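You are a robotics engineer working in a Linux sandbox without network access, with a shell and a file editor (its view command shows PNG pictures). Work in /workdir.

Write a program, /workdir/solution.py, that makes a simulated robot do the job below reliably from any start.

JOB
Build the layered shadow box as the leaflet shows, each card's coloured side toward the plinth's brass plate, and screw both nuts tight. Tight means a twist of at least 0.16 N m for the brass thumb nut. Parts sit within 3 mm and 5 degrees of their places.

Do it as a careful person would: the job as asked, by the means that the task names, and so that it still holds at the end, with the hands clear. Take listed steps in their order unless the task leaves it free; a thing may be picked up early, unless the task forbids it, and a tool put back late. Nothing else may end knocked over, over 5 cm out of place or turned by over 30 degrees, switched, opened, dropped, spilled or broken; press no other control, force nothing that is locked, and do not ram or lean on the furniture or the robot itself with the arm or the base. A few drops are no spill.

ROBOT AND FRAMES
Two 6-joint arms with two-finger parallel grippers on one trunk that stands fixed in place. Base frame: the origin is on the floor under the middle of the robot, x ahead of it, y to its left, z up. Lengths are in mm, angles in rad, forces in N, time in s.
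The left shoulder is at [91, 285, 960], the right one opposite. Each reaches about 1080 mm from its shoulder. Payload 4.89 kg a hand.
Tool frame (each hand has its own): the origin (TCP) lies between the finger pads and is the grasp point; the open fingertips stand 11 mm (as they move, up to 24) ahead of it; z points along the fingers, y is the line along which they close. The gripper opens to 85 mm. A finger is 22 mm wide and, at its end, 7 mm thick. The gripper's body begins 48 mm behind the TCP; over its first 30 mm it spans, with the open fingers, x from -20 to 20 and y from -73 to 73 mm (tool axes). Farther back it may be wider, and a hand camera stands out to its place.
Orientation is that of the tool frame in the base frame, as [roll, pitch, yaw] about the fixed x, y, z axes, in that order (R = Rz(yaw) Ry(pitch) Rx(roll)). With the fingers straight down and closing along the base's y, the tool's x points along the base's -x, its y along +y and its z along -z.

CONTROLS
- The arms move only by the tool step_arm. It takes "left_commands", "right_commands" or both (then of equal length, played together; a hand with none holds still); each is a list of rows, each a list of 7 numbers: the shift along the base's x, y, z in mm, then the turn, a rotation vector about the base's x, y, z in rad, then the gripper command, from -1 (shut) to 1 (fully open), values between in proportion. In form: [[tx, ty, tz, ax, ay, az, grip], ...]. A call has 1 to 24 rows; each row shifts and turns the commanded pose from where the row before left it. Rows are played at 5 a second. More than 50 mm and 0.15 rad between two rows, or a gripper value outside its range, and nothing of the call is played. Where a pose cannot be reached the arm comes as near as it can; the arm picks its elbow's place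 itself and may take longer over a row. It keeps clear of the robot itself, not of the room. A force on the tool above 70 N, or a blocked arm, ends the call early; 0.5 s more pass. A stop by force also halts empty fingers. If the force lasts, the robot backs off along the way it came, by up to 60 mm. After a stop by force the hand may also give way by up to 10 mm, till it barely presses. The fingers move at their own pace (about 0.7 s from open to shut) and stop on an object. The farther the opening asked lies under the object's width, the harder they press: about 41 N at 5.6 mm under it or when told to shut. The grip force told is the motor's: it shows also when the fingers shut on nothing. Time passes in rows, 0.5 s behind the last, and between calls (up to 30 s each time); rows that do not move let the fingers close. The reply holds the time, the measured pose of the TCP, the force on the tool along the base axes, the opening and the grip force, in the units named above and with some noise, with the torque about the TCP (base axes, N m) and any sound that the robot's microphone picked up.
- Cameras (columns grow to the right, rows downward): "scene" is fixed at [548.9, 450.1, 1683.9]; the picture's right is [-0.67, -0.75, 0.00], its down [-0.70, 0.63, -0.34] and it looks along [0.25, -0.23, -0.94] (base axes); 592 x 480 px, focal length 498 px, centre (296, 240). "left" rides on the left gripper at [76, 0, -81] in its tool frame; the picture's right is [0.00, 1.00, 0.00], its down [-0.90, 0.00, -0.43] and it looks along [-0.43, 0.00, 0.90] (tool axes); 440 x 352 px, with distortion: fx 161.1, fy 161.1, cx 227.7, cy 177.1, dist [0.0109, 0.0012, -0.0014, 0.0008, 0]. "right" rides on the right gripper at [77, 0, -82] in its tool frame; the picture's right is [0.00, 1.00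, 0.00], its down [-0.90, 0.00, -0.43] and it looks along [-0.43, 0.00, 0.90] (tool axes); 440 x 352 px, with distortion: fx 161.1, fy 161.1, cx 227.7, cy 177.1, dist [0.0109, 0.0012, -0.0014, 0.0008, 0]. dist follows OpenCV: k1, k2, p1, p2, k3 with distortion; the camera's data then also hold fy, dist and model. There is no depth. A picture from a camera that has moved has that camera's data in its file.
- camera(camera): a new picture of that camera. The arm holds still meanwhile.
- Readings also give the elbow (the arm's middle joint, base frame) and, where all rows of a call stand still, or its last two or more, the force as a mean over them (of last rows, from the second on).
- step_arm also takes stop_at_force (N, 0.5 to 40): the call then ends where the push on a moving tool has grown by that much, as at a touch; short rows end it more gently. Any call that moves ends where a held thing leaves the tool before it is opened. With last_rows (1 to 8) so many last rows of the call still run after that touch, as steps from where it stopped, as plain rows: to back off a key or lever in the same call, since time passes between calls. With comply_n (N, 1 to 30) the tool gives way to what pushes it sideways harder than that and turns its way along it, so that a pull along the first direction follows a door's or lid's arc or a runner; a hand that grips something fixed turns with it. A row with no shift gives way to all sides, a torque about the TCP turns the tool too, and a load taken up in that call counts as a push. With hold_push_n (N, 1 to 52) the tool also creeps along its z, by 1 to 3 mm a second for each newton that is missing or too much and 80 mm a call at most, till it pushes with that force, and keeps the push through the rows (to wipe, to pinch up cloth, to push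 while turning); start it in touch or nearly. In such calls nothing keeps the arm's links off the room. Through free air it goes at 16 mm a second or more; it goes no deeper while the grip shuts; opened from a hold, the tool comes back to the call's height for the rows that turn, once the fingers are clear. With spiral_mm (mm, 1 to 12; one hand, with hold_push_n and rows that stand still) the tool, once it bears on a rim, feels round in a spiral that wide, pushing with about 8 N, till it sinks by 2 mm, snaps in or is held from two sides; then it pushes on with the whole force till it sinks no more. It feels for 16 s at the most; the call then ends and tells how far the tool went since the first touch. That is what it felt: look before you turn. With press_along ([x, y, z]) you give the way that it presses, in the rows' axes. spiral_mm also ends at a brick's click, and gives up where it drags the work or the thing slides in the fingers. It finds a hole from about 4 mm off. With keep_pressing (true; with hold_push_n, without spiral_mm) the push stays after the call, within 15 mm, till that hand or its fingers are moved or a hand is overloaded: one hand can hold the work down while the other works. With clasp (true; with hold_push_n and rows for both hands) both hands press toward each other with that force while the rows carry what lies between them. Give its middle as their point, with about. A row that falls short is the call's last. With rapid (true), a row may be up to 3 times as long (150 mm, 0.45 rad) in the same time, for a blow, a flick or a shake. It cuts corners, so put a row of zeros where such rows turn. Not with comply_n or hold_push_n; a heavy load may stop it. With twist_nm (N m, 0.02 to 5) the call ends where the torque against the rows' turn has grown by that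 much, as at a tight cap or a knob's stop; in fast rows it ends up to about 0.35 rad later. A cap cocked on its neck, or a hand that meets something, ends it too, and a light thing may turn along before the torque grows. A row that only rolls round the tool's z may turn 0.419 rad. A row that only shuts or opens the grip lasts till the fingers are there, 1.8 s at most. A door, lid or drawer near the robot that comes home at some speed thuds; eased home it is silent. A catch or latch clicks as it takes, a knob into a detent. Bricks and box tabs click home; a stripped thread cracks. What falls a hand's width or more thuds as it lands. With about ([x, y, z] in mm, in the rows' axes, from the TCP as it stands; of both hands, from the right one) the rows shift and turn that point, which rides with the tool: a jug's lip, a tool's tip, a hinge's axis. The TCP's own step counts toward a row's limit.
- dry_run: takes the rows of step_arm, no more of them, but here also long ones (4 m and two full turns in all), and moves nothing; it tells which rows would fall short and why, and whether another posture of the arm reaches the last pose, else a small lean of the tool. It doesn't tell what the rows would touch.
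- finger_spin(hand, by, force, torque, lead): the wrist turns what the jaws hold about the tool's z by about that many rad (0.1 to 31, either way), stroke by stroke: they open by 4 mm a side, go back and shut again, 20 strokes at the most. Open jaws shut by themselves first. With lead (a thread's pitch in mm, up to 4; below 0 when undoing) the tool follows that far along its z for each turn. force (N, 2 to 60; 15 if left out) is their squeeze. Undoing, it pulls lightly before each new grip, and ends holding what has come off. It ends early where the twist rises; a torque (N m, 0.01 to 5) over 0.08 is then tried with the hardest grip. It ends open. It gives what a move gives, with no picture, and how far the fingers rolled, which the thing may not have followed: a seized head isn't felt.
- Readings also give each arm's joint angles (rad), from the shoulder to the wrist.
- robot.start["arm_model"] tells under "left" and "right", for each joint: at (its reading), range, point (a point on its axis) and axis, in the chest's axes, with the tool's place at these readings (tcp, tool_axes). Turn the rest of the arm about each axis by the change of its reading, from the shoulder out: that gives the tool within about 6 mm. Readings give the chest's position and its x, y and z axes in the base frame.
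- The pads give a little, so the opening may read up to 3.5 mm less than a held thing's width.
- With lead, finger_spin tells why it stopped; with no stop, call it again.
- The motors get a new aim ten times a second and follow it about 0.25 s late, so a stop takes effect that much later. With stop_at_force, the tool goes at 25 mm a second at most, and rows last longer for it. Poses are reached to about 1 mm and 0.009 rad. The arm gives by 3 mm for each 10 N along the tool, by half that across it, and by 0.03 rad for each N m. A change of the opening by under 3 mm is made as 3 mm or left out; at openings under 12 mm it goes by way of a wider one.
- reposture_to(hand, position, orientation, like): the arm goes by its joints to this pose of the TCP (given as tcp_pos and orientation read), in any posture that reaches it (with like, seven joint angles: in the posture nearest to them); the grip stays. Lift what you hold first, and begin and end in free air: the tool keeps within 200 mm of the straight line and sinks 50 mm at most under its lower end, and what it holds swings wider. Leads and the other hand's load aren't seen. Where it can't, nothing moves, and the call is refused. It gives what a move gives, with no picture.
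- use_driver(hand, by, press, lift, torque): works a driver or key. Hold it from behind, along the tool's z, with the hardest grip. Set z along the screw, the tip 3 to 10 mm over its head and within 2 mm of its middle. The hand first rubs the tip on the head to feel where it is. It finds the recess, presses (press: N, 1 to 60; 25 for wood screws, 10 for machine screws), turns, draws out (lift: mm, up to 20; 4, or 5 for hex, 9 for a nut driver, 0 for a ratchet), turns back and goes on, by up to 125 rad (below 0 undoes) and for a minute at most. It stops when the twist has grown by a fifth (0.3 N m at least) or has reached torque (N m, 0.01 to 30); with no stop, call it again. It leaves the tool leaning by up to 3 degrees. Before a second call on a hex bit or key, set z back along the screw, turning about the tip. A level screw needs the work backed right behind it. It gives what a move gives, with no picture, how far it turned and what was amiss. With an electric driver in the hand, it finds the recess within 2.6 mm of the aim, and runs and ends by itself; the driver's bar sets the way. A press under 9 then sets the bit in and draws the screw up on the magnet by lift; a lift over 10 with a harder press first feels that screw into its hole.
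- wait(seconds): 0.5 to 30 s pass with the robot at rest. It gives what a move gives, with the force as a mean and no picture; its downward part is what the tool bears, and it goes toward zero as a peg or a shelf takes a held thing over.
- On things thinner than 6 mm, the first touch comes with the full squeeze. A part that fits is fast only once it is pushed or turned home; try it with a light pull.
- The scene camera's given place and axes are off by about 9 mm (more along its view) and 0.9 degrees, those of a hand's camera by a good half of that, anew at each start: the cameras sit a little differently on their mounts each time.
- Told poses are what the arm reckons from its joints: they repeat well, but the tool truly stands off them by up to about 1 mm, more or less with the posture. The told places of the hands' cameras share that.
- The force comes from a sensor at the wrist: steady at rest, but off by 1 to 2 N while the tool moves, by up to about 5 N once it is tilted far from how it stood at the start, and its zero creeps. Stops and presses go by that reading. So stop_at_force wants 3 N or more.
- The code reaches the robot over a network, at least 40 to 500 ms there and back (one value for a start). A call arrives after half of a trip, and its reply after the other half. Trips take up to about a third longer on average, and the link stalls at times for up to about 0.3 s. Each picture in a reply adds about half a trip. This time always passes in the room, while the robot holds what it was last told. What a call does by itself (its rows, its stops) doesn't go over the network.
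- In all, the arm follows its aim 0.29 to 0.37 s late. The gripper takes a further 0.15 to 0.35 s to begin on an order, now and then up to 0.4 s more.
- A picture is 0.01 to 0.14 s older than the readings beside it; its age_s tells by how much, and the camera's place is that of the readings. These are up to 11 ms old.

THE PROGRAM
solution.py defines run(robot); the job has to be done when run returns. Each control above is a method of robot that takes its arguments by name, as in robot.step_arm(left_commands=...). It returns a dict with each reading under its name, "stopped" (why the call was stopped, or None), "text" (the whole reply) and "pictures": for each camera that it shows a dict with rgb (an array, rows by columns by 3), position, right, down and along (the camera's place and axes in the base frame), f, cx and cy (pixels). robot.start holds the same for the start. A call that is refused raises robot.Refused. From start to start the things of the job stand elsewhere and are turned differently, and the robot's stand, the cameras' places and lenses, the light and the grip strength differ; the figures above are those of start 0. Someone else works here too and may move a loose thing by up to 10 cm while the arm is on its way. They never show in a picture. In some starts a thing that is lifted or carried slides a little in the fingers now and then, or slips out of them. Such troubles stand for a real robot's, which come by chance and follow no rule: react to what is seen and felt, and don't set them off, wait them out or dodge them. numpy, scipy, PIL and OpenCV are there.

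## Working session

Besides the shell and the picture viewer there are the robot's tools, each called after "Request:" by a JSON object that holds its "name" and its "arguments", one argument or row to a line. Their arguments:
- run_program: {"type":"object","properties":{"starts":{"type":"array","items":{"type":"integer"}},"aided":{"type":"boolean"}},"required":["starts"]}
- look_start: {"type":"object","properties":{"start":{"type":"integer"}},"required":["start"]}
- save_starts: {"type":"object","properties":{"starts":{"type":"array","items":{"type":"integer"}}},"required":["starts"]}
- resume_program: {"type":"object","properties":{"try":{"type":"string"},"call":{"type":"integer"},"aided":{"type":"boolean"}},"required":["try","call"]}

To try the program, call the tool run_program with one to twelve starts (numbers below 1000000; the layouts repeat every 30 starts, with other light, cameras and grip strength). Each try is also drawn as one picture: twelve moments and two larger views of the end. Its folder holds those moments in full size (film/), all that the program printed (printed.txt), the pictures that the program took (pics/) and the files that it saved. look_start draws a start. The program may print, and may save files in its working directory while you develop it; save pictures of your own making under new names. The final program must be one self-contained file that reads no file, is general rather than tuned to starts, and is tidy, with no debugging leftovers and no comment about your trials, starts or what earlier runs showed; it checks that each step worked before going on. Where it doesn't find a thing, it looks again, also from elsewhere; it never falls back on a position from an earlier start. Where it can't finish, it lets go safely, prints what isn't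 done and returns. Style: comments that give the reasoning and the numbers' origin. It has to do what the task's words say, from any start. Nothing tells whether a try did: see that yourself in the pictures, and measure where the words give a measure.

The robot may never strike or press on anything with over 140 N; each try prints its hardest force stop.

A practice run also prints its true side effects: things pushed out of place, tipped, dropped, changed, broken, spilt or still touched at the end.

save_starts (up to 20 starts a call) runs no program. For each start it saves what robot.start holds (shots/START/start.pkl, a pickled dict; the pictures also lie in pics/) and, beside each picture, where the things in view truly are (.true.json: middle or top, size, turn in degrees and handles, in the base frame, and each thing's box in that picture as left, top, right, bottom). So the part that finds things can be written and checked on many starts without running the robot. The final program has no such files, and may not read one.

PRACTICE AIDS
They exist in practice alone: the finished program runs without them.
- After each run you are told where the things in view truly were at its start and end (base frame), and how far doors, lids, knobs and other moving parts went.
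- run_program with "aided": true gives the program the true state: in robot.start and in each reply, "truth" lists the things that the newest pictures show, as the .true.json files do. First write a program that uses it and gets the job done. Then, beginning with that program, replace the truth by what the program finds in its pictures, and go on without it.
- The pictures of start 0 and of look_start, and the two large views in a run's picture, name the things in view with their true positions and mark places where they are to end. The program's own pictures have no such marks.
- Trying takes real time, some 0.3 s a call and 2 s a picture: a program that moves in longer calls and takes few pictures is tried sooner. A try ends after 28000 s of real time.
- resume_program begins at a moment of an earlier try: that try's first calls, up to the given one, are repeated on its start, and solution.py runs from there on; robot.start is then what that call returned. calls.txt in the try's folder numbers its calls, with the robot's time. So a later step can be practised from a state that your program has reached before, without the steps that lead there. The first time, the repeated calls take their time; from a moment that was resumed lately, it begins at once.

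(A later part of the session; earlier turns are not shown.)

Request:
{"name": "run_program", "arguments": {
  "starts": [512,515,518,521,524,527,530,533,536,539]
}}

```text
start 512: the program ran to its end; ended at 1144 s after 387 calls; force stops 0; side effects: none; picture: runs/050_start512/film.png
truly, at the start (base frame, mm): weighted plinth middle [855.0, 255.0, 820.0], turned -90.0 degrees; grooved side wall middle [719.0, 73.0, 799.0], turned 180.0 degrees; grooved side wall middle [659.0, 73.0, 799.0], turned 0.0 degrees; yellow sky card middle [790.0, 437.0, 799.0], turned -90.0 degrees; pink mountain card middle [795.0, 73.0, 799.0], turned -90.0 degrees; purple hill card middle [930.0, 437.0, 799.0], turned -90.0 degrees; blue sail card middle [930.0, 73.0, 799.0], turned -90.0 degrees; green tree card middle [860.0, 437.0, 799.0], turned -90.0 degrees; black grass card middle [720.0, 437.0, 799.0], turned -90.0 degrees; clear pane middle [862.0, 73.0, 799.0], turned -90.0 degrees; crested roof middle [694.0, 255.0, 768.0], turned -90.0 degrees; brass thumb nut middle [960.0, 498.0, 756.0], turned -178.0 degrees; brass thumb nut middle [643.0, 509.0, 756.0], turned 99.0 degrees; cream project board middle [790.0, 255.0, 754.0], turned -90.0 degrees
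truly, at the end (base frame, mm): weighted plinth middle [853.0, 253.0, 820.0], turned -89.0 degrees; grooved side wall middle [853.0, 187.0, 819.0], turned 90.0 degrees; grooved side wall middle [853.0, 320.0, 819.0], turned -90.0 degrees; yellow sky card middle [895.0, 254.0, 819.0], turned -89.0 degrees; pink mountain card middle [881.0, 253.0, 819.0], turned -89.0 degrees; purple hill card middle [867.0, 254.0, 819.0], turned -90.0 degrees; blue sail card middle [853.0, 253.0, 819.0], turned -90.0 degrees; green tree card middle [839.0, 254.0, 819.0], turned -90.0 degrees; black grass card middle [825.0, 254.0, 819.0], turned -90.0 degrees; clear pane middle [811.0, 253.0, 819.0], turned -90.0 degrees; crested roof middle [853.0, 253.0, 889.0], turned -90.0 degrees; brass thumb nut middle [853.0, 183.0, 885.0], turned 159.0 degrees; brass thumb nut middle [852.0, 323.0, 885.0], turned -40.0 degrees
Looking for it, because the yellow card slipped out of the fingers.
Trying again, because the roof is not where it was.
Trying again, because the roof is not where it was.
The shadow box is built and both nuts are tight.

start 515: the program ran to its end; ended at 1331 s after 442 calls; force stops 0; side effects: none; picture: runs/050_start515/film.png
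truly, at the start (base frame, mm): weighted plinth middle [855.0, 255.0, 820.0], turned -90.0 degrees; grooved side wall middle [719.0, 73.0, 799.0], turned 180.0 degrees; grooved side wall middle [659.0, 73.0, 799.0], turned 0.0 degrees; yellow sky card middle [790.0, 437.0, 799.0], turned -90.0 degrees; pink mountain card middle [795.0, 73.0, 799.0], turned -90.0 degrees; purple hill card middle [930.0, 437.0, 799.0], turned -90.0 degrees; blue sail card middle [930.0, 73.0, 799.0], turned -90.0 degrees; green tree card middle [860.0, 437.0, 799.0], turned -90.0 degrees; black grass card middle [720.0, 437.0, 799.0], turned -90.0 degrees; clear pane middle [862.0, 73.0, 799.0], turned -90.0 degrees; crested roof middle [694.0, 255.0, 768.0], turned -90.0 degrees; brass thumb nut middle [747.0, 552.0, 747.0], turned -16.0 degrees; brass thumb nut middle [615.0, 138.0, 756.0], turned -53.0 degrees
truly, at the end (base frame, mm): weighted plinth middle [857.0, 256.0, 820.0], turned -88.0 degrees; grooved side wall middle [859.0, 189.0, 819.0], turned 92.0 degrees; grooved side wall middle [855.0, 323.0, 819.0], turned -88.0 degrees; yellow sky card middle [899.0, 257.0, 819.0], turned -88.0 degrees; pink mountain card middle [885.0, 257.0, 819.0], turned -88.0 degrees; purple hill card middle [871.0, 257.0, 819.0], turned -88.0 degrees; blue sail card middle [857.0, 256.0, 819.0], turned -88.0 degrees; green tree card middle [843.0, 256.0, 819.0], turned -88.0 degrees; black grass card middle [828.0, 255.0, 819.0], turned -88.0 degrees; clear pane middle [815.0, 254.0, 819.0], turned -88.0 degrees; crested roof middle [857.0, 256.0, 889.0], turned 92.0 degrees; brass thumb nut middle [854.0, 326.0, 885.0], turned 64.0 degrees; brass thumb nut middle [859.0, 186.0,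 885.0], turned -129.0 degrees
Looking for it, because the clear pane slipped out of the fingers.
Looking for it, because the nut slipped out of the fingers.
Looking for it, because the nut slipped out of the fingers.
Looking for it, because the nut slipped out of the fingers.
The shadow box is built and both nuts are tight.

start 518: the program ran to its end; ended at 1037 s after 377 calls; force stops 0; side effects: none; picture: runs/050_start518/film.png
truly, at the start (base frame, mm): weighted plinth middle [855.0, 305.0, 820.0], turned -90.0 degrees; grooved side wall middle [719.0, 123.0, 799.0], turned 180.0 degrees; grooved side wall middle [659.0, 123.0, 799.0], turned 0.0 degrees; yellow sky card middle [790.0, 487.0, 799.0], turned -90.0 degrees; pink mountain card middle [795.0, 123.0, 799.0], turned -90.0 degrees; purple hill card middle [930.0, 487.0, 799.0], turned -90.0 degrees; blue sail card middle [930.0, 123.0, 799.0], turned -90.0 degrees; green tree card middle [860.0, 487.0, 799.0], turned -90.0 degrees; black grass card middle [720.0, 487.0, 799.0], turned -90.0 degrees; clear pane middle [862.0, 123.0, 799.0], turned -90.0 degrees; crested roof middle [694.0, 305.0, 768.0], turned -90.0 degrees; brass thumb nut middle [753.0, 538.0, 756.0], turned 154.0 degrees; brass thumb nut middle [601.0, 396.0, 750.0], turned 165.0 degrees; cream project board middle [790.0, 305.0, 754.0], turned -90.0 degrees
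truly, at the end (base frame, mm): weighted plinth middle [855.0, 305.0, 820.0], turned -90.0 degrees; grooved side wall middle [855.0, 238.0, 819.0], turned 90.0 degrees; grooved side wall middle [855.0, 372.0, 819.0], turned -90.0 degrees; yellow sky card middle [898.0, 305.0, 819.0], turned -90.0 degrees; pink mountain card middle [883.0, 305.0, 819.0], turned -90.0 degrees; purple hill card middle [869.0, 306.0, 819.0], turned -90.0 degrees; blue sail card middle [855.0, 305.0, 819.0], turned -90.0 degrees; green tree card middle [841.0, 306.0, 819.0], turned -90.0 degrees; black grass card middle [828.0, 306.0, 819.0], turned -90.0 degrees; clear pane middle [814.0, 305.0, 819.0], turned -90.0 degrees; crested roof middle [855.0, 305.0, 889.0], turned -90.0 degrees; brass thumb nut middle [855.0, 235.0, 885.0], turned 133.0 degrees; brass thumb nut middle [855.0, 375.0, 885.0], turned -38.0 degrees; cream project board middle [790.0, 305.0, 754.0], turned -90.0 degrees
Trying again, because the purple card does not go into its grooves.
Trying again, because the blue card is not where it was.
The shadow box is built and both nuts are tight.

start 521: the program ran to its end; ended at 1009 s after 347 calls; force stops 0; side effects: none; picture: runs/050_start521/film.png
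truly, at the start (base frame, mm): weighted plinth middle [855.0, 255.0, 820.0], turned -90.0 degrees; grooved side wall middle [719.0, 73.0, 799.0], turned 180.0 degrees; grooved side wall middle [659.0, 73.0, 799.0], turned 0.0 degrees; yellow sky card middle [790.0, 437.0, 799.0], turned -90.0 degrees; pink mountain card middle [795.0, 73.0, 799.0], turned -90.0 degrees; purple hill card middle [930.0, 437.0, 799.0], turned -90.0 degrees; blue sail card middle [930.0, 73.0, 799.0], turned -90.0 degrees; green tree card middle [860.0, 437.0, 799.0], turned -90.0 degrees; black grass card middle [720.0, 437.0, 799.0], turned -90.0 degrees; clear pane middle [862.0, 73.0, 799.0], turned -90.0 degrees; crested roof middle [694.0, 255.0, 768.0], turned -90.0 degrees; brass thumb nut middle [602.0, 285.0, 749.0], turned 27.0 degrees; brass thumb nut middle [750.0, 437.0, 756.0], turned -17.0 degrees
truly, at the end (base frame, mm): weighted plinth middle [855.0, 255.0, 820.0], turned -89.0 degrees; grooved side wall middle [856.0, 189.0, 819.0], turned 91.0 degrees; grooved side wall middle [854.0, 323.0, 819.0], turned -89.0 degrees; yellow sky card middle [897.0, 256.0, 819.0], turned -89.0 degrees; pink mountain card middle [883.0, 256.0, 819.0], turned -89.0 degrees; purple hill card middle [869.0, 256.0, 819.0], turned -89.0 degrees; blue sail card middle [855.0, 256.0, 819.0], turned -89.0 degrees; green tree card middle [841.0, 256.0, 819.0], turned -89.0 degrees; black grass card middle [827.0, 256.0, 819.0], turned -89.0 degrees; clear pane middle [813.0, 255.0, 819.0], turned -89.0 degrees; crested roof middle [854.0, 256.0, 889.0], turned 91.0 degrees; brass thumb nut middle [854.0, 325.0, 885.0], turned -155.0 degrees; brass thumb nut middle [856.0, 185.0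, 885.0], turned 76.0 degrees
The shadow box is built and both nuts are tight.

start 524: the program ran to its end; ended at 993 s after 355 calls; force stops 0; side effects: none; picture: runs/050_start524/film.png
truly, at the start (base frame, mm): weighted plinth middle [855.0, 255.0, 820.0], turned -90.0 degrees; grooved side wall middle [719.0, 73.0, 799.0], turned 180.0 degrees; grooved side wall middle [659.0, 73.0, 799.0], turned 0.0 degrees; yellow sky card middle [790.0, 437.0, 799.0], turned -90.0 degrees; pink mountain card middle [795.0, 73.0, 799.0], turned -90.0 degrees; purple hill card middle [930.0, 437.0, 799.0], turned -90.0 degrees; blue sail card middle [930.0, 73.0, 799.0], turned -90.0 degrees; green tree card middle [860.0, 437.0, 799.0], turned -90.0 degrees; black grass card middle [720.0, 437.0, 799.0], turned -90.0 degrees; clear pane middle [862.0, 73.0, 799.0], turned -90.0 degrees; crested roof middle [694.0, 255.0, 768.0], turned -90.0 degrees; brass thumb nut middle [616.0, 455.0, 756.0], turned 150.0 degrees; brass thumb nut middle [755.0, 433.0, 756.0], turned -176.0 degrees; cream project board middle [790.0, 255.0, 754.0], turned -90.0 degrees
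truly, at the end (base frame, mm): weighted plinth middle [855.0, 255.0, 820.0], turned -90.0 degrees; grooved side wall middle [855.0, 188.0, 819.0], turned 90.0 degrees; grooved side wall middle [855.0, 322.0, 819.0], turned -90.0 degrees; yellow sky card middle [896.0, 254.0, 819.0], turned -90.0 degrees; pink mountain card middle [882.0, 254.0, 819.0], turned -90.0 degrees; purple hill card middle [869.0, 255.0, 819.0], turned -90.0 degrees; blue sail card middle [855.0, 255.0, 819.0], turned -90.0 degrees; green tree card middle [841.0, 254.0, 819.0], turned -90.0 degrees; black grass card middle [827.0, 255.0, 819.0], turned -90.0 degrees; clear pane middle [813.0, 254.0, 819.0], turned -90.0 degrees; crested roof middle [855.0, 254.0, 889.0], turned -90.0 degrees; brass thumb nut middle [855.0, 325.0, 885.0], turned -45.0 degrees; brass thumb nut middle [855.0, 185.0, 885.0], turned 167.0 degrees
The shadow box is built and both nuts are tight.

start 527: the program ran to its end; ended at 915 s after 341 calls; force stops 0; side effects: none; picture: runs/050_start527/film.png
truly, at the start (base frame, mm): weighted plinth middle [853.0, 259.0, 820.0], turned -90.0 degrees; grooved side wall middle [717.0, 77.0, 799.0], turned -180.0 degrees; grooved side wall middle [657.0, 77.0, 799.0], turned 0.0 degrees; yellow sky card middle [788.0, 441.0, 799.0], turned -90.0 degrees; pink mountain card middle [793.0, 77.0, 799.0], turned -90.0 degrees; purple hill card middle [928.0, 442.0, 799.0], turned -90.0 degrees; blue sail card middle [928.0, 78.0, 799.0], turned -90.0 degrees; green tree card middle [858.0, 441.0, 799.0], turned -90.0 degrees; black grass card middle [718.0, 441.0, 799.0], turned -90.0 degrees; clear pane middle [860.0, 77.0, 799.0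], turned -90.0 degrees; crested roof middle [685.0, 214.0, 768.0], turned -176.0 degrees; brass thumb nut middle [947.0, 553.0, 747.0], turned 22.0 degrees; brass thumb nut middle [613.0, 318.0, 756.0], turned 60.0 degrees
truly, at the end (base frame, mm): weighted plinth middle [853.0, 259.0, 820.0], turned -90.0 degrees; grooved side wall middle [853.0, 193.0, 819.0], turned 91.0 degrees; grooved side wall middle [853.0, 326.0, 819.0], turned -90.0 degrees; yellow sky card middle [895.0, 260.0, 819.0], turned -90.0 degrees; pink mountain card middle [881.0, 260.0, 819.0], turned -90.0 degrees; purple hill card middle [867.0, 260.0, 819.0], turned -90.0 degrees; blue sail card middle [853.0, 260.0, 819.0], turned -90.0 degrees; green tree card middle [839.0, 260.0, 819.0], turned -90.0 degrees; black grass card middle [825.0, 259.0, 819.0], turned -90.0 degrees; clear pane middle [811.0, 258.0, 819.0], turned -89.0 degrees; crested roof middle [853.0, 259.0, 889.0], turned 90.0 degrees; brass thumb nut middle [853.0, 189.0, 885.0], turned -8.0 degrees; brass thumb nut middle [853.0, 329.0, 885.0], turned -110.0 degrees
The shadow box is built and both nuts are tight.

start 530: the program ran to its end; ended at 1028 s after 253 calls; force stops 0; side effects: none; picture: runs/050_start530/film.png
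truly, at the start (base frame, mm): weighted plinth middle [855.0, 255.0, 820.0], turned -90.0 degrees; grooved side wall middle [719.0, 73.0, 799.0], turned 180.0 degrees; grooved side wall middle [659.0, 73.0, 799.0], turned 0.0 degrees; yellow sky card middle [790.0, 437.0, 799.0], turned -90.0 degrees; pink mountain card middle [795.0, 73.0, 799.0], turned -90.0 degrees; purple hill card middle [930.0, 437.0, 799.0], turned -90.0 degrees; blue sail card middle [930.0, 73.0, 799.0], turned -90.0 degrees; green tree card middle [860.0, 437.0, 799.0], turned -90.0 degrees; black grass card middle [720.0, 437.0, 799.0], turned -90.0 degrees; clear pane middle [862.0, 73.0, 799.0], turned -90.0 degrees; crested roof middle [694.0, 255.0, 768.0], turned -90.0 degrees; brass thumb nut middle [958.0, 547.0, 747.0], turned 123.0 degrees; brass thumb nut middle [639.0, 505.0, 756.0], turned 104.0 degrees
truly, at the end (base frame, mm): weighted plinth middle [854.0, 247.0, 820.0], turned -85.0 degrees; grooved side wall middle [662.0, 104.0, 772.0], turned -86.0 degrees; grooved side wall middle [848.0, 313.0, 819.0], turned -85.0 degrees; yellow sky card middle [790.0, 437.0, 799.0], turned -90.0 degrees; pink mountain card middle [795.0, 73.0, 799.0], turned -90.0 degrees; purple hill card middle [930.0, 436.0, 799.0], turned -90.0 degrees; blue sail card middle [930.0, 72.0, 799.0], turned -90.0 degrees; green tree card middle [860.0, 437.0, 799.0], turned -90.0 degrees; black grass card middle [720.0, 437.0, 799.0], turned -90.0 degrees; clear pane middle [862.0, 73.0, 799.0], turned -90.0 degrees; crested roof middle [694.0, 255.0, 768.0], turned -90.0 degrees; brass thumb nut middle [958.0, 547.0, 747.0], turned 123.0 degrees; brass thumb nut middle [639.0, 505.0,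 756.0], turned 104.0 degrees
Trying again, because the wall does not go onto its rod.
Trying again, because the wall does not go onto its rod.
Trying again, because the wall does not go onto its rod.
Trying again, because the wall does not go onto its rod.
Trying again, because the wall does not go onto its rod.
Trying again, because the wall does not go onto its rod.
Trying again, because the wall does not go onto its rod.
Trying again, because the wall does not go onto its rod.
Trying again, because the wall does not go onto its rod.
Trying again, because the wall does not go onto its rod.
Stopped, because ten attempts with the wall have failed. Not fitted: wall, yellow card, pink card, purple card, blue card, green card, black card, clear pane, roof, nut, nut.

start 533: the program ran to its end; ended at 1130 s after 355 calls; force stops 0; side effects: none; picture: runs/050_start533/film.png
truly, at the start (base frame, mm): weighted plinth middle [855.0, 255.0, 820.0], turned -90.0 degrees; grooved side wall middle [719.0, 73.0, 799.0], turned 180.0 degrees; grooved side wall middle [659.0, 73.0, 799.0], turned 0.0 degrees; yellow sky card middle [790.0, 437.0, 799.0], turned -90.0 degrees; pink mountain card middle [795.0, 73.0, 799.0], turned -90.0 degrees; purple hill card middle [930.0, 437.0, 799.0], turned -90.0 degrees; blue sail card middle [930.0, 73.0, 799.0], turned -90.0 degrees; green tree card middle [860.0, 437.0, 799.0], turned -90.0 degrees; black grass card middle [720.0, 437.0, 799.0], turned -90.0 degrees; clear pane middle [862.0, 73.0, 799.0], turned -90.0 degrees; crested roof middle [694.0, 255.0, 768.0], turned -90.0 degrees; brass thumb nut middle [679.0, 545.0, 747.0], turned 161.0 degrees
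truly, at the end (base frame, mm): weighted plinth middle [858.0, 259.0, 820.0], turned -86.0 degrees; grooved side wall middle [862.0, 193.0, 819.0], turned 94.0 degrees; grooved side wall middle [853.0, 326.0, 819.0], turned -87.0 degrees; yellow sky card middle [899.0, 262.0, 819.0], turned -86.0 degrees; pink mountain card middle [885.0, 262.0, 819.0], turned -87.0 degrees; purple hill card middle [871.0, 261.0, 819.0], turned -86.0 degrees; blue sail card middle [857.0, 259.0, 819.0], turned -86.0 degrees; green tree card middle [843.0, 259.0, 819.0], turned -86.0 degrees; black grass card middle [830.0, 258.0, 819.0], turned -86.0 degrees; clear pane middle [816.0, 258.0, 819.0], turned -86.0 degrees; crested roof middle [858.0, 260.0, 889.0], turned -87.0 degrees; brass thumb nut middle [853.0, 329.0, 885.0], turned 141.0 degrees; brass thumb nut middle [862.0, 190.0, 885.0], turned -1.0 degrees
The shadow box is built and both nuts are tight.

start 536: the program ran to its end; ended at 1134 s after 392 calls; force stops 0; side effects: none; picture: runs/050_start536/film.png
truly, at the start (base frame, mm): weighted plinth middle [855.0, 255.0, 820.0], turned -90.0 degrees; grooved side wall middle [719.0, 73.0, 799.0], turned 180.0 degrees; grooved side wall middle [659.0, 73.0, 799.0], turned 0.0 degrees; yellow sky card middle [790.0, 437.0, 799.0], turned -90.0 degrees; pink mountain card middle [795.0, 73.0, 799.0], turned -90.0 degrees; purple hill card middle [930.0, 437.0, 799.0], turned -90.0 degrees; blue sail card middle [930.0, 73.0, 799.0], turned -90.0 degrees; green tree card middle [860.0, 437.0, 799.0], turned -90.0 degrees; black grass card middle [720.0, 437.0, 799.0], turned -90.0 degrees; clear pane middle [862.0, 73.0, 799.0],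 turned -90.0 degrees; crested roof middle [694.0, 255.0, 768.0], turned -90.0 degrees; brass thumb nut middle [642.0, 393.0, 756.0], turned 71.0 degrees; brass thumb nut middle [752.0, 443.0, 756.0], turned -33.0 degrees
truly, at the end (base frame, mm): weighted plinth middle [855.0, 255.0, 820.0], turned -90.0 degrees; grooved side wall middle [856.0, 188.0, 819.0], turned 90.0 degrees; grooved side wall middle [855.0, 322.0, 819.0], turned -90.0 degrees; yellow sky card middle [897.0, 255.0, 819.0], turned -89.0 degrees; pink mountain card middle [884.0, 255.0, 819.0], turned -90.0 degrees; purple hill card middle [869.0, 256.0, 819.0], turned -90.0 degrees; blue sail card middle [855.0, 255.0, 819.0], turned -90.0 degrees; green tree card middle [841.0, 255.0, 819.0], turned -90.0 degrees; black grass card middle [828.0, 255.0, 819.0], turned -90.0 degrees; clear pane middle [813.0, 255.0, 819.0], turned -89.0 degrees; crested roof middle [856.0, 256.0, 889.0], turned -90.0 degrees; brass thumb nut middle [855.0, 325.0, 885.0], turned 38.0 degrees; brass thumb nut middle [856.0, 185.0, 885.0], turned -43.0 degrees
Looking for it, because the wall slipped out of the fingers.
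The shadow box is built and both nuts are tight.

start 539: the program ran to its end; ended at 1023 s after 345 calls; force stops 0; side effects: none; picture: runs/050_start539/film.png
truly, at the start (base frame, mm): weighted plinth middle [855.0, 255.0, 820.0], turned -90.0 degrees; grooved side wall middle [719.0, 73.0, 799.0], turned 180.0 degrees; grooved side wall middle [659.0, 73.0, 799.0], turned 0.0 degrees; yellow sky card middle [790.0, 437.0, 799.0], turned -90.0 degrees; pink mountain card middle [795.0, 73.0, 799.0], turned -90.0 degrees; purple hill card middle [930.0, 437.0, 799.0], turned -90.0 degrees; blue sail card middle [930.0, 73.0, 799.0], turned -90.0 degrees; green tree card middle [860.0, 437.0, 799.0], turned -90.0 degrees; black grass card middle [720.0, 437.0, 799.0], turned -90.0 degrees; clear pane middle [862.0, 73.0, 799.0], turned -90.0 degrees; crested roof middle [694.0, 255.0, 768.0], turned -90.0 degrees; brass thumb nut middle [850.0, 546.0, 747.0], turned -13.0 degrees; brass thumb nut middle [663.0, 372.0, 756.0], turned -59.0 degrees
truly, at the end (base frame, mm): weighted plinth middle [856.0, 255.0, 820.0], turned -89.0 degrees; grooved side wall middle [856.0, 188.0, 819.0], turned 91.0 degrees; grooved side wall middle [854.0, 322.0, 819.0], turned -89.0 degrees; yellow sky card middle [897.0, 256.0, 819.0], turned -89.0 degrees; pink mountain card middle [884.0, 256.0, 819.0], turned -89.0 degrees; purple hill card middle [869.0, 256.0, 819.0], turned -89.0 degrees; blue sail card middle [855.0, 255.0, 819.0], turned -89.0 degrees; green tree card middle [841.0, 255.0, 819.0], turned -90.0 degrees; black grass card middle [828.0, 255.0, 819.0], turned -89.0 degrees; clear pane middle [813.0, 254.0, 819.0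], turned -89.0 degrees; crested roof middle [855.0, 255.0, 889.0], turned 91.0 degrees; brass thumb nut middle [856.0, 185.0, 885.0], turned -156.0 degrees; brass thumb nut middle [855.0, 325.0, 885.0], turned -73.0 degrees
Trying again, because the nut is not where it was.
The shadow box is built and both nuts are tight.
```

```bash
cd /workdir; cmp solution.py /tmp/solution_049.py && echo same; ls runs/050_start530/pics | grep png | tr '\n' ' '; echo; awk '{print $1,$2,$4}' runs/050_start530/calls.txt | sed -n 1,110p | tr '\n' ';'
```

```text
same
000_left.png 000_right.png 000_scene.png 003_left.png 006_left.png 008_left.png 011_left.png 013_left.png 016_left.png 019_left.png 021_left.png 024_left.png 027_left.png 030_left.png 041_left.png 057_left.png 060_left.png 071_left.png 093_left.png 095_left.png 117_left.png 146_left.png 166_left.png 188_left.png 209_left.png 230_left.png 251_left.png 270_left.png 
1 2.3 step_arm;2 4.6 step_arm;3 4.7 camera;4 9.0 step_arm;5 9.1 camera;6 12.7 step_arm;7 12.8 camera;8 16.8 step_arm;9 16.9 camera;10 20.9 step_arm;11 21.0 camera;12 25.1 step_arm;13 25.2 camera;14 58.3 step_arm;15 58.4 camera;16 62.3 step_arm;17 62.4 camera;18 68.7 step_arm;19 68.8 camera;20 73.9 step_arm;21 74.0 camera;22 84.3 step_arm;23 84.4 camera;24 85.7 step_arm;25 86.8 step_arm;26 87.9 step_arm;27 89.0 step_arm;28 91.9 step_arm;29 93.4 step_arm;30 95.9 step_arm;31 100.5 step_arm;32 100.6 camera;33 102.1 step_arm;34 103.2 step_arm;35 104.3 step_arm;36 105.4 step_arm;37 106.5 step_arm;38 107.6 step_arm;39 108.8 step_arm;40 109.9 step_arm;41 111.7 step_arm;42 121.6 step_arm;43 123.6 step_arm;44 124.9 step_arm;45 126.4 step_arm;46 126.6 camera;47 132.5 step_arm;48 132.6 camera;49 133.8 step_arm;50 134.9 step_arm;51 136.1 step_arm;52 137.2 step_arm;53 140.1 step_arm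;54 141.6 step_arm;55 144.1 step_arm;56 148.6 step_arm;57 148.7 camera;58 150.3 step_arm;59 151.4 step_arm;60 152.5 step_arm;61 153.6 step_arm;62 154.7 step_arm;63 155.8 step_arm;64 157.1 step_arm;65 174.4 step_arm;66 175.7 step_arm;67 193.0 step_arm;68 194.2 step_arm;69 211.6 step_arm;70 213.0 step_arm;71 230.3 step_arm;72 231.4 step_arm;73 232.7 step_arm;74 232.8 camera;75 234.4 step_arm;76 234.6 camera;77 236.2 step_arm;78 237.3 step_arm;79 238.4 step_arm;80 239.6 step_arm;81 240.7 step_arm;82 242.0 step_arm;83 259.3 step_arm;84 260.6 step_arm;85 261.8 step_arm;86 263.0 step_arm;87 280.1 step_arm;88 281.8 step_arm;89 299.1 step_arm;90 300.6 step_arm;91 318.0 step_arm;92 319.1 step_arm;93 320.2 step_arm;94 320.3 camera;95 321.9 step_arm;96 323.0 step_arm;97 324.1 step_arm;98 325.3 step_arm;99 326.4 step_arm;100 327.6 step_arm;101 328.7 step_arm;102 329.8 step_arm;103 330.9 step_arm;104 332.0 step_arm;105 333.2 step_arm;106 350.5 step_arm;107 351.8 step_arm;108 369.1 step_arm;109 370.5 step_arm;110 387.8 step_arm;
```

View /workdir/runs/050_start530/film.png

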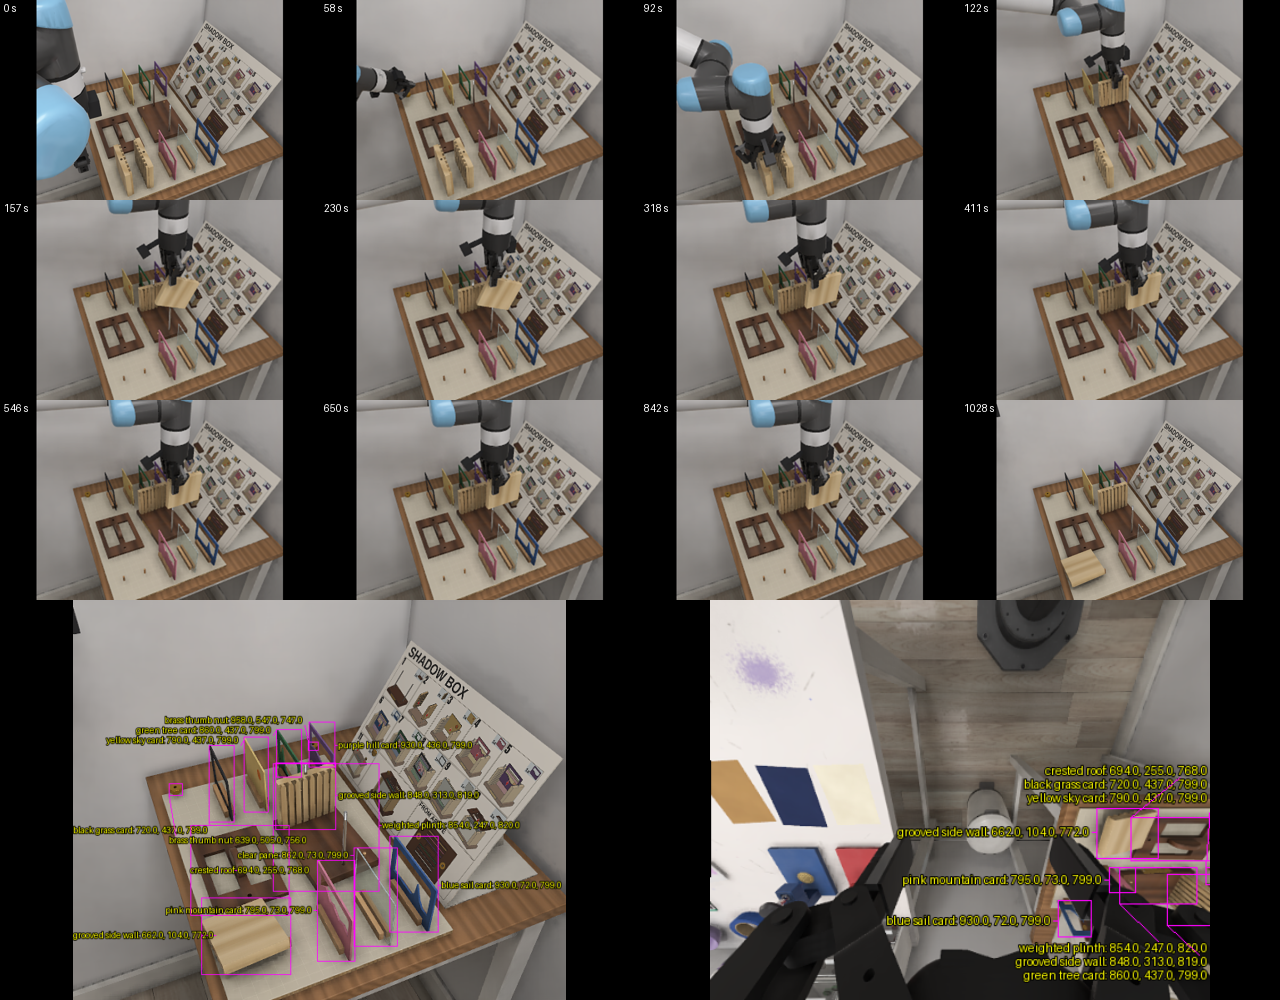

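```bash
cd /workdir; python - <<'EOF'
from PIL import Image
ims=[Image.open(f'/workdir/runs/050_start530/pics/{n:03d}_left.png') for n in (30,41,57,60,71,93,95,117,146)]
W=Image.new('RGB',(440*3,352*3))
for i,im in enumerate(ims): W.paste(im,(440*(i%3),352*(i//3)))
W.save('/tmp/m530.png')
EOF
sed -n '/^class Arm/,$p' src/a_base.py
```

```text
class Arm:
    """One arm: its readings, what it carries, and moves that keep clear of the known things."""

    def __init__(self, world, hand):
        self.world, self.hand = world, hand
        self.side = 1 if hand == "left" else -1
        self.asked = 85.0           # the opening asked for
        self.load = None            # the carried Thing
        self.hold = None            # its pose in the tool's frame
        self.first_hold = None      # the same before any sliding; None for a makeshift hold

    # -- state

    def reading(self, name):
        return self.world.readings[f"{self.hand}_{name}"]

    @property
    def pose(self):
        pose = shift(self.reading("tcp_pos"))
        pose[:3, :3] = Rotation.from_euler("xyz", self.reading("orientation")).as_matrix()
        return pose

    @property
    def opening(self):
        return self.reading("opening")

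    def boxes(self, poses=None, opening=None):
        poses = self.pose[None] if poses is None else poses
        opening = self.opening if opening is None else opening
        return Boxes.join([gripper_boxes(opening).at(poses), Posture(self.side, poses).boxes()])

    def laden(self, poses, opening):
        """The arm's boxes with those of its load, which may have slid down in the fingers."""
        load = [SOLIDS[self.load.kind].at(shift(-slide * Z) @ poses @ self.hold)
                for slide in (0, 6) if self.load]
        return Boxes.join([self.boxes(poses, opening), *load])

    def spare(self, poses):
        return Posture(self.side, poses).spare(self.world.room_wall)

    # -- planning

    def route(self, goal, margin):
        """Poses to pass on the way to the goal, or None: the shortest way through a small
        graph of poses above both ends, whose edges are checked only when a way uses them."""
        start = self.pose
        fixed = self.world.obstacles(self, self.load)

        def free(poses):
            gaps = self.laden(poses, max(self.opening, self.asked)).gaps(fixed)
            return np.c_[gaps.reshape(len(poses), -1), self.spare(poses) + margin]

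        nodes = [start, goal]
        for end in (start, goal):
            home = unit((Posture(self.side, end[None]).shoulder - end[:3, 3]) * (1, 1, 0))
            nodes += [shift(up * Z + back * home) @ end
                      for up in (0, 25, 60, 100, 150) for back in (0, 20, 50, 120) if up + back]
            nodes += [shift(-back * end[:3, 2]) @ end for back in (30, 80)]
        for x, y, z in itertools.product((560, 700), (150, 320), (1020, 1100)):
            place = shift(x, y if self.side > 0 else y - 400, z)
            nodes += [place @ turn(Z, yaw) @ DOWN for yaw in (-120, -50, 50, 120)]
        for pose in sweep(start, goal, 90.0)[1:-1]:
            level = max(start[2, 3], goal[2, 3]) - pose[2, 3]
            nodes += [shift(out, 0, level + up) @ pose for out in (-40, 0, 40) for up in (0, 25)]
        nodes = np.array(nodes)
        room = free(nodes)
        if room[1].min() < -3:
            return None
        # What is close together at either end may stay as close on the way.
        need = np.minimum(margin, room[:2].min(0) - 1.5)
        nodes = nodes[(room >= need).all(1)]
        cosine = (np.einsum("aij,bij->ab", nodes[:, :3, :3], nodes[:, :3, :3]) - 1) / 2
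        cost = (40 + norm(nodes[:, None, :3, 3] - nodes[None, :, :3, 3], axis=2)
                + 4 * np.degrees(np.arccos(np.clip(cosine, -1, 1))))
        if self.load:
            # Should the load slip, it had better fall a short way and far from the table's edge.
            x, y, z = carry(inv(self.world.one("table").pose), (nodes @ self.hold)[:, :3, 3]).T
            risk = z / 200 + np.maximum(z + 50 - np.minimum(x + 200, y + 280), 0) / 50
            cost *= 1 + risk[:, None] + risk
        checked = set()
        while True:
            length, before = dijkstra(cost, indices=0, return_predecessors=True)
            if np.isinf(length[1]):
                return None
            way = [1]
            while way[0]:
                way.insert(0, before[way[0]])
            for a, b in zip(way, way[1:]):
                if (a, b) not in checked:
                    if (free(sweep(nodes[a], nodes[b])) < need).any():
                        cost[a, b] = cost[b, a] = np.inf
                        break
                    checked.add((a, b))
            else:
                return list(nodes[way[1:]])

    # -- moving

    def rows(self, way=np.zeros(3), spin=np.zeros(3), step=36.0, swing=7.5):
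        """Equal rows for a straight move, each of at most step mm and swing degrees."""
        count = int(np.ceil(max(norm(way) / step, norm(spin) / swing, 1e-6)))
        row = [*(np.asarray(way) / count), *np.radians(spin / count), self.asked / 42.5 - 1]
        return [[float(v) for v in row]] * count

    def take(self, reply):
        """Note a reply's readings, and whether the load is still between the fingers."""
        self.world.readings = reply
        if self.load:
            self.load.pose = self.pose @ self.hold
            if self.opening < GRIP_WIDTH[self.load.kind] / 3 or "left the tool" in str(reply["stopped"]):
                name, self.load = self.load.name, None
                raise Slipped(f"the {name} slipped out of the fingers")
        return reply["stopped"]

    def play(self, rows, **options):
        """Play rows; returns why they were stopped, if they were."""
        for k in range(0, len(rows), 24):
            commands = {f"{self.hand}_commands": rows[k:k + 24]}
            stopped = self.take(self.world.robot.step_arm(**commands, **options))
            if stopped:
                return stopped
        return None

    def follow(self, poses, step=36.0):
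        """Go through the poses, pausing at each so that the lagging arm cuts no corner."""
        rows = []
        for a, b in zip([self.pose] + poses, poses):
            rows += self.rows(*between(a, b), step) + self.rows()
        stopped = self.play(rows)
        if stopped:
            self.world.jolted = True
            raise Trouble(f"the {self.hand} arm was {stopped}")
        if max(map(norm, between(self.pose, poses[-1]))) > 10:
            raise NoWay(f"the {self.hand} arm fell short of its goal")

    def travel(self, goal, opening=None):
        if opening is not None:
            self.asked = opening
        way = self.route(goal, 10.0) or self.route(goal, 4.0) or self.route(goal, 1.0)
        if way is None:
            raise NoWay(f"no free way for the {self.hand} arm")
        self.follow(way)

    def settle(self, goal, point=np.zeros(3)):
        """Go straight to the goal and take out what is left of the error at this tool point."""
        self.follow([goal], step=15.0)
        for _ in range(3):
            error = carry(goal, point) - carry(self.pose, point)
            spin = between(self.pose, goal)[1]
            if norm(spin) > 0.45:
                self.follow([goal])
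            elif norm(error) > 0.35:
                self.follow([shift(error) @ self.pose])
            else:
                break

    def feel(self, way, force, speed=25.0):
        """Move straight until the push grows by force; returns whether it touched."""
        return bool(self.play(self.rows(way, step=speed / 5) + self.rows(), stop_at_force=force))

    def grip(self, opening):
        self.asked = opening
        self.play(self.rows())

    def release(self, opening):
        self.load = None
        self.grip(opening)
```

View /tmp/m530.png

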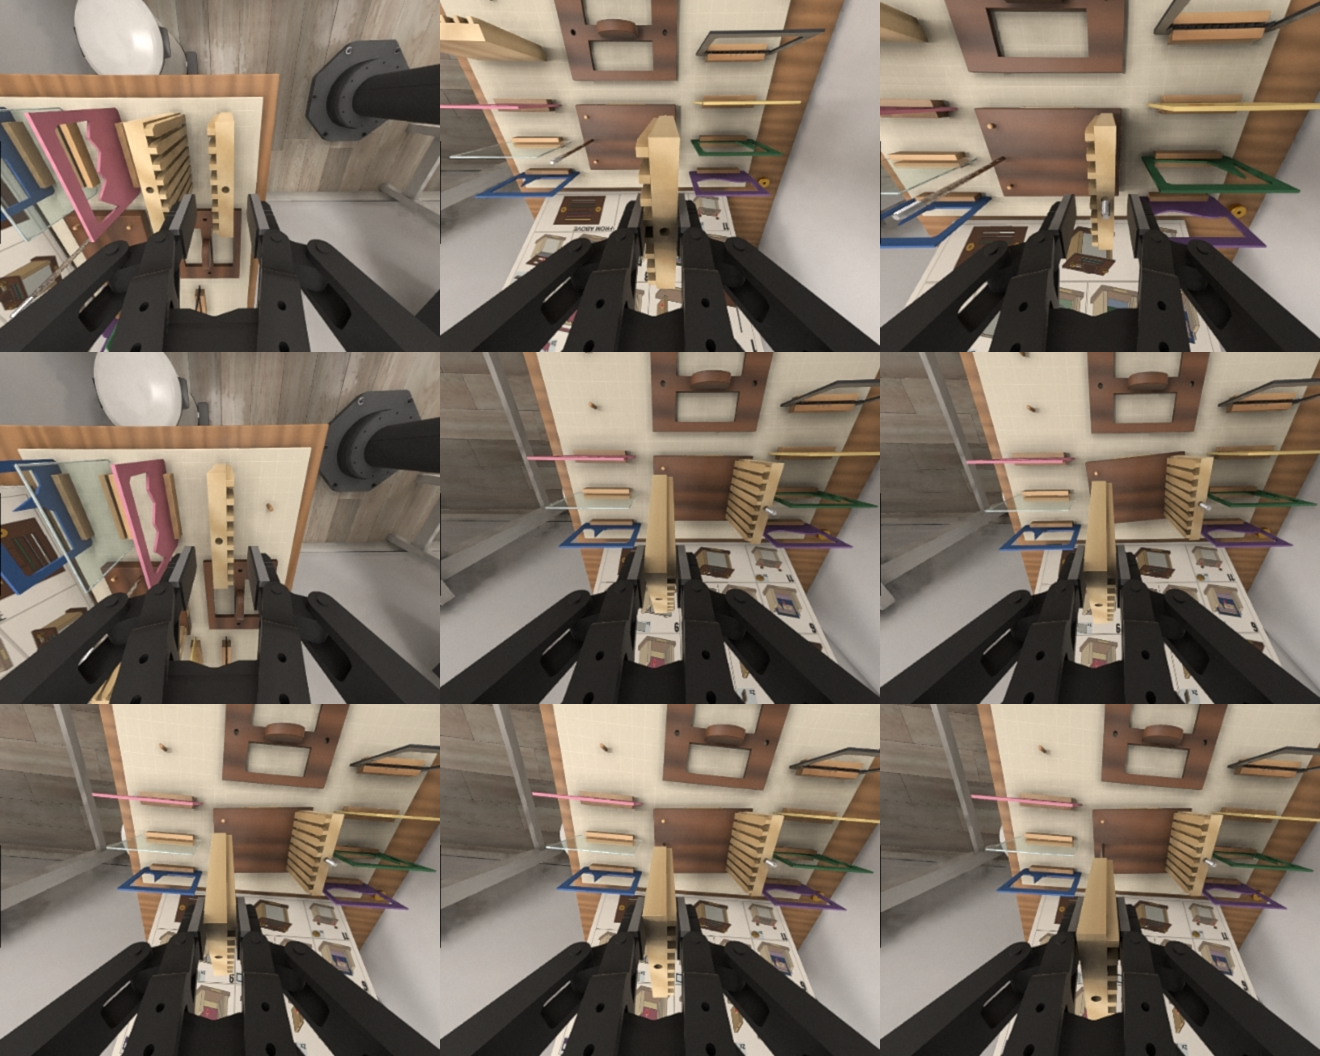

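```bash
cd /workdir; ls -ld --time-style=full-iso runs/049_start508 runs/050_start5* solution.py | awk '{print $7,$9}' | cut -c1-8,19-; ls -lt --time-style=full-iso /tmp/bash_jobs.$UID | head -8 | awk '{print $7,$9}'; cmp solution.py runs/050_start539/solution.py && echo "solution.py is the tested file"
```

```text
06:42:26 runs/049_start508
07:17:14 runs/050_start512
07:21:29 runs/050_start515
07:14:46 runs/050_start518
07:14:42 runs/050_start521
07:15:26 runs/050_start524
07:12:33 runs/050_start527
07:33:35 runs/050_start530
07:17:16 runs/050_start533
07:18:49 runs/050_start536
07:15:16 runs/050_start539
06:13:57 solution.py
 
21:26:03.210795874 a41fd2cde65b
17:29:12.629837918 2aa8e29b415e
17:28:52.325837062 41fc679ae75b
solution.py is the tested file
```

Request:
{"name": "look_start", "arguments": {
  "start": 530
}}

```text
t: 0.0
left_tcp_pos: [433.2, 355.0, 1099.4]
left_orientation: [3.142, 0.0, 3.14]
left_ft_force: [0.0, 0.0, 0.0]
left_wrist_torque: [0.0, 0.0, 0.0]
left_opening: 85.1
left_finger_force: 0.0
left_joint angles: [-0.188, -0.33, 0.0, 1.953, 1.625, 1.571, -0.19]
left_elbow: [-74.0, 386.8, 1362.0]
right_tcp_pos: [559.8, -18.8, 1044.3]
right_orientation: [3.14, 0.0, -3.141]
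right_ft_force: [0.0, 0.0, 0.0]
right_wrist_torque: [0.0, 0.0, 0.0]
right_opening: 85.1
right_finger_force: 0.0
right_joint angles: [0.466, 0.34, 0.0, 1.422, 1.763, 1.571, 0.466]
right_elbow: [184.1, -349.9, 1361.0]
chest position: [-0.0, 0.0, 960.1]
chest axes: [[1.0, -0.0002, 0.0], [0.0002, 1.0, 0.0], [0.0, 0.0, 1.0]]
pictures: runs/051_start530/pics/000_scene.png, runs/051_start530/pics/000_right.png, runs/051_start530/pics/000_left.png
```

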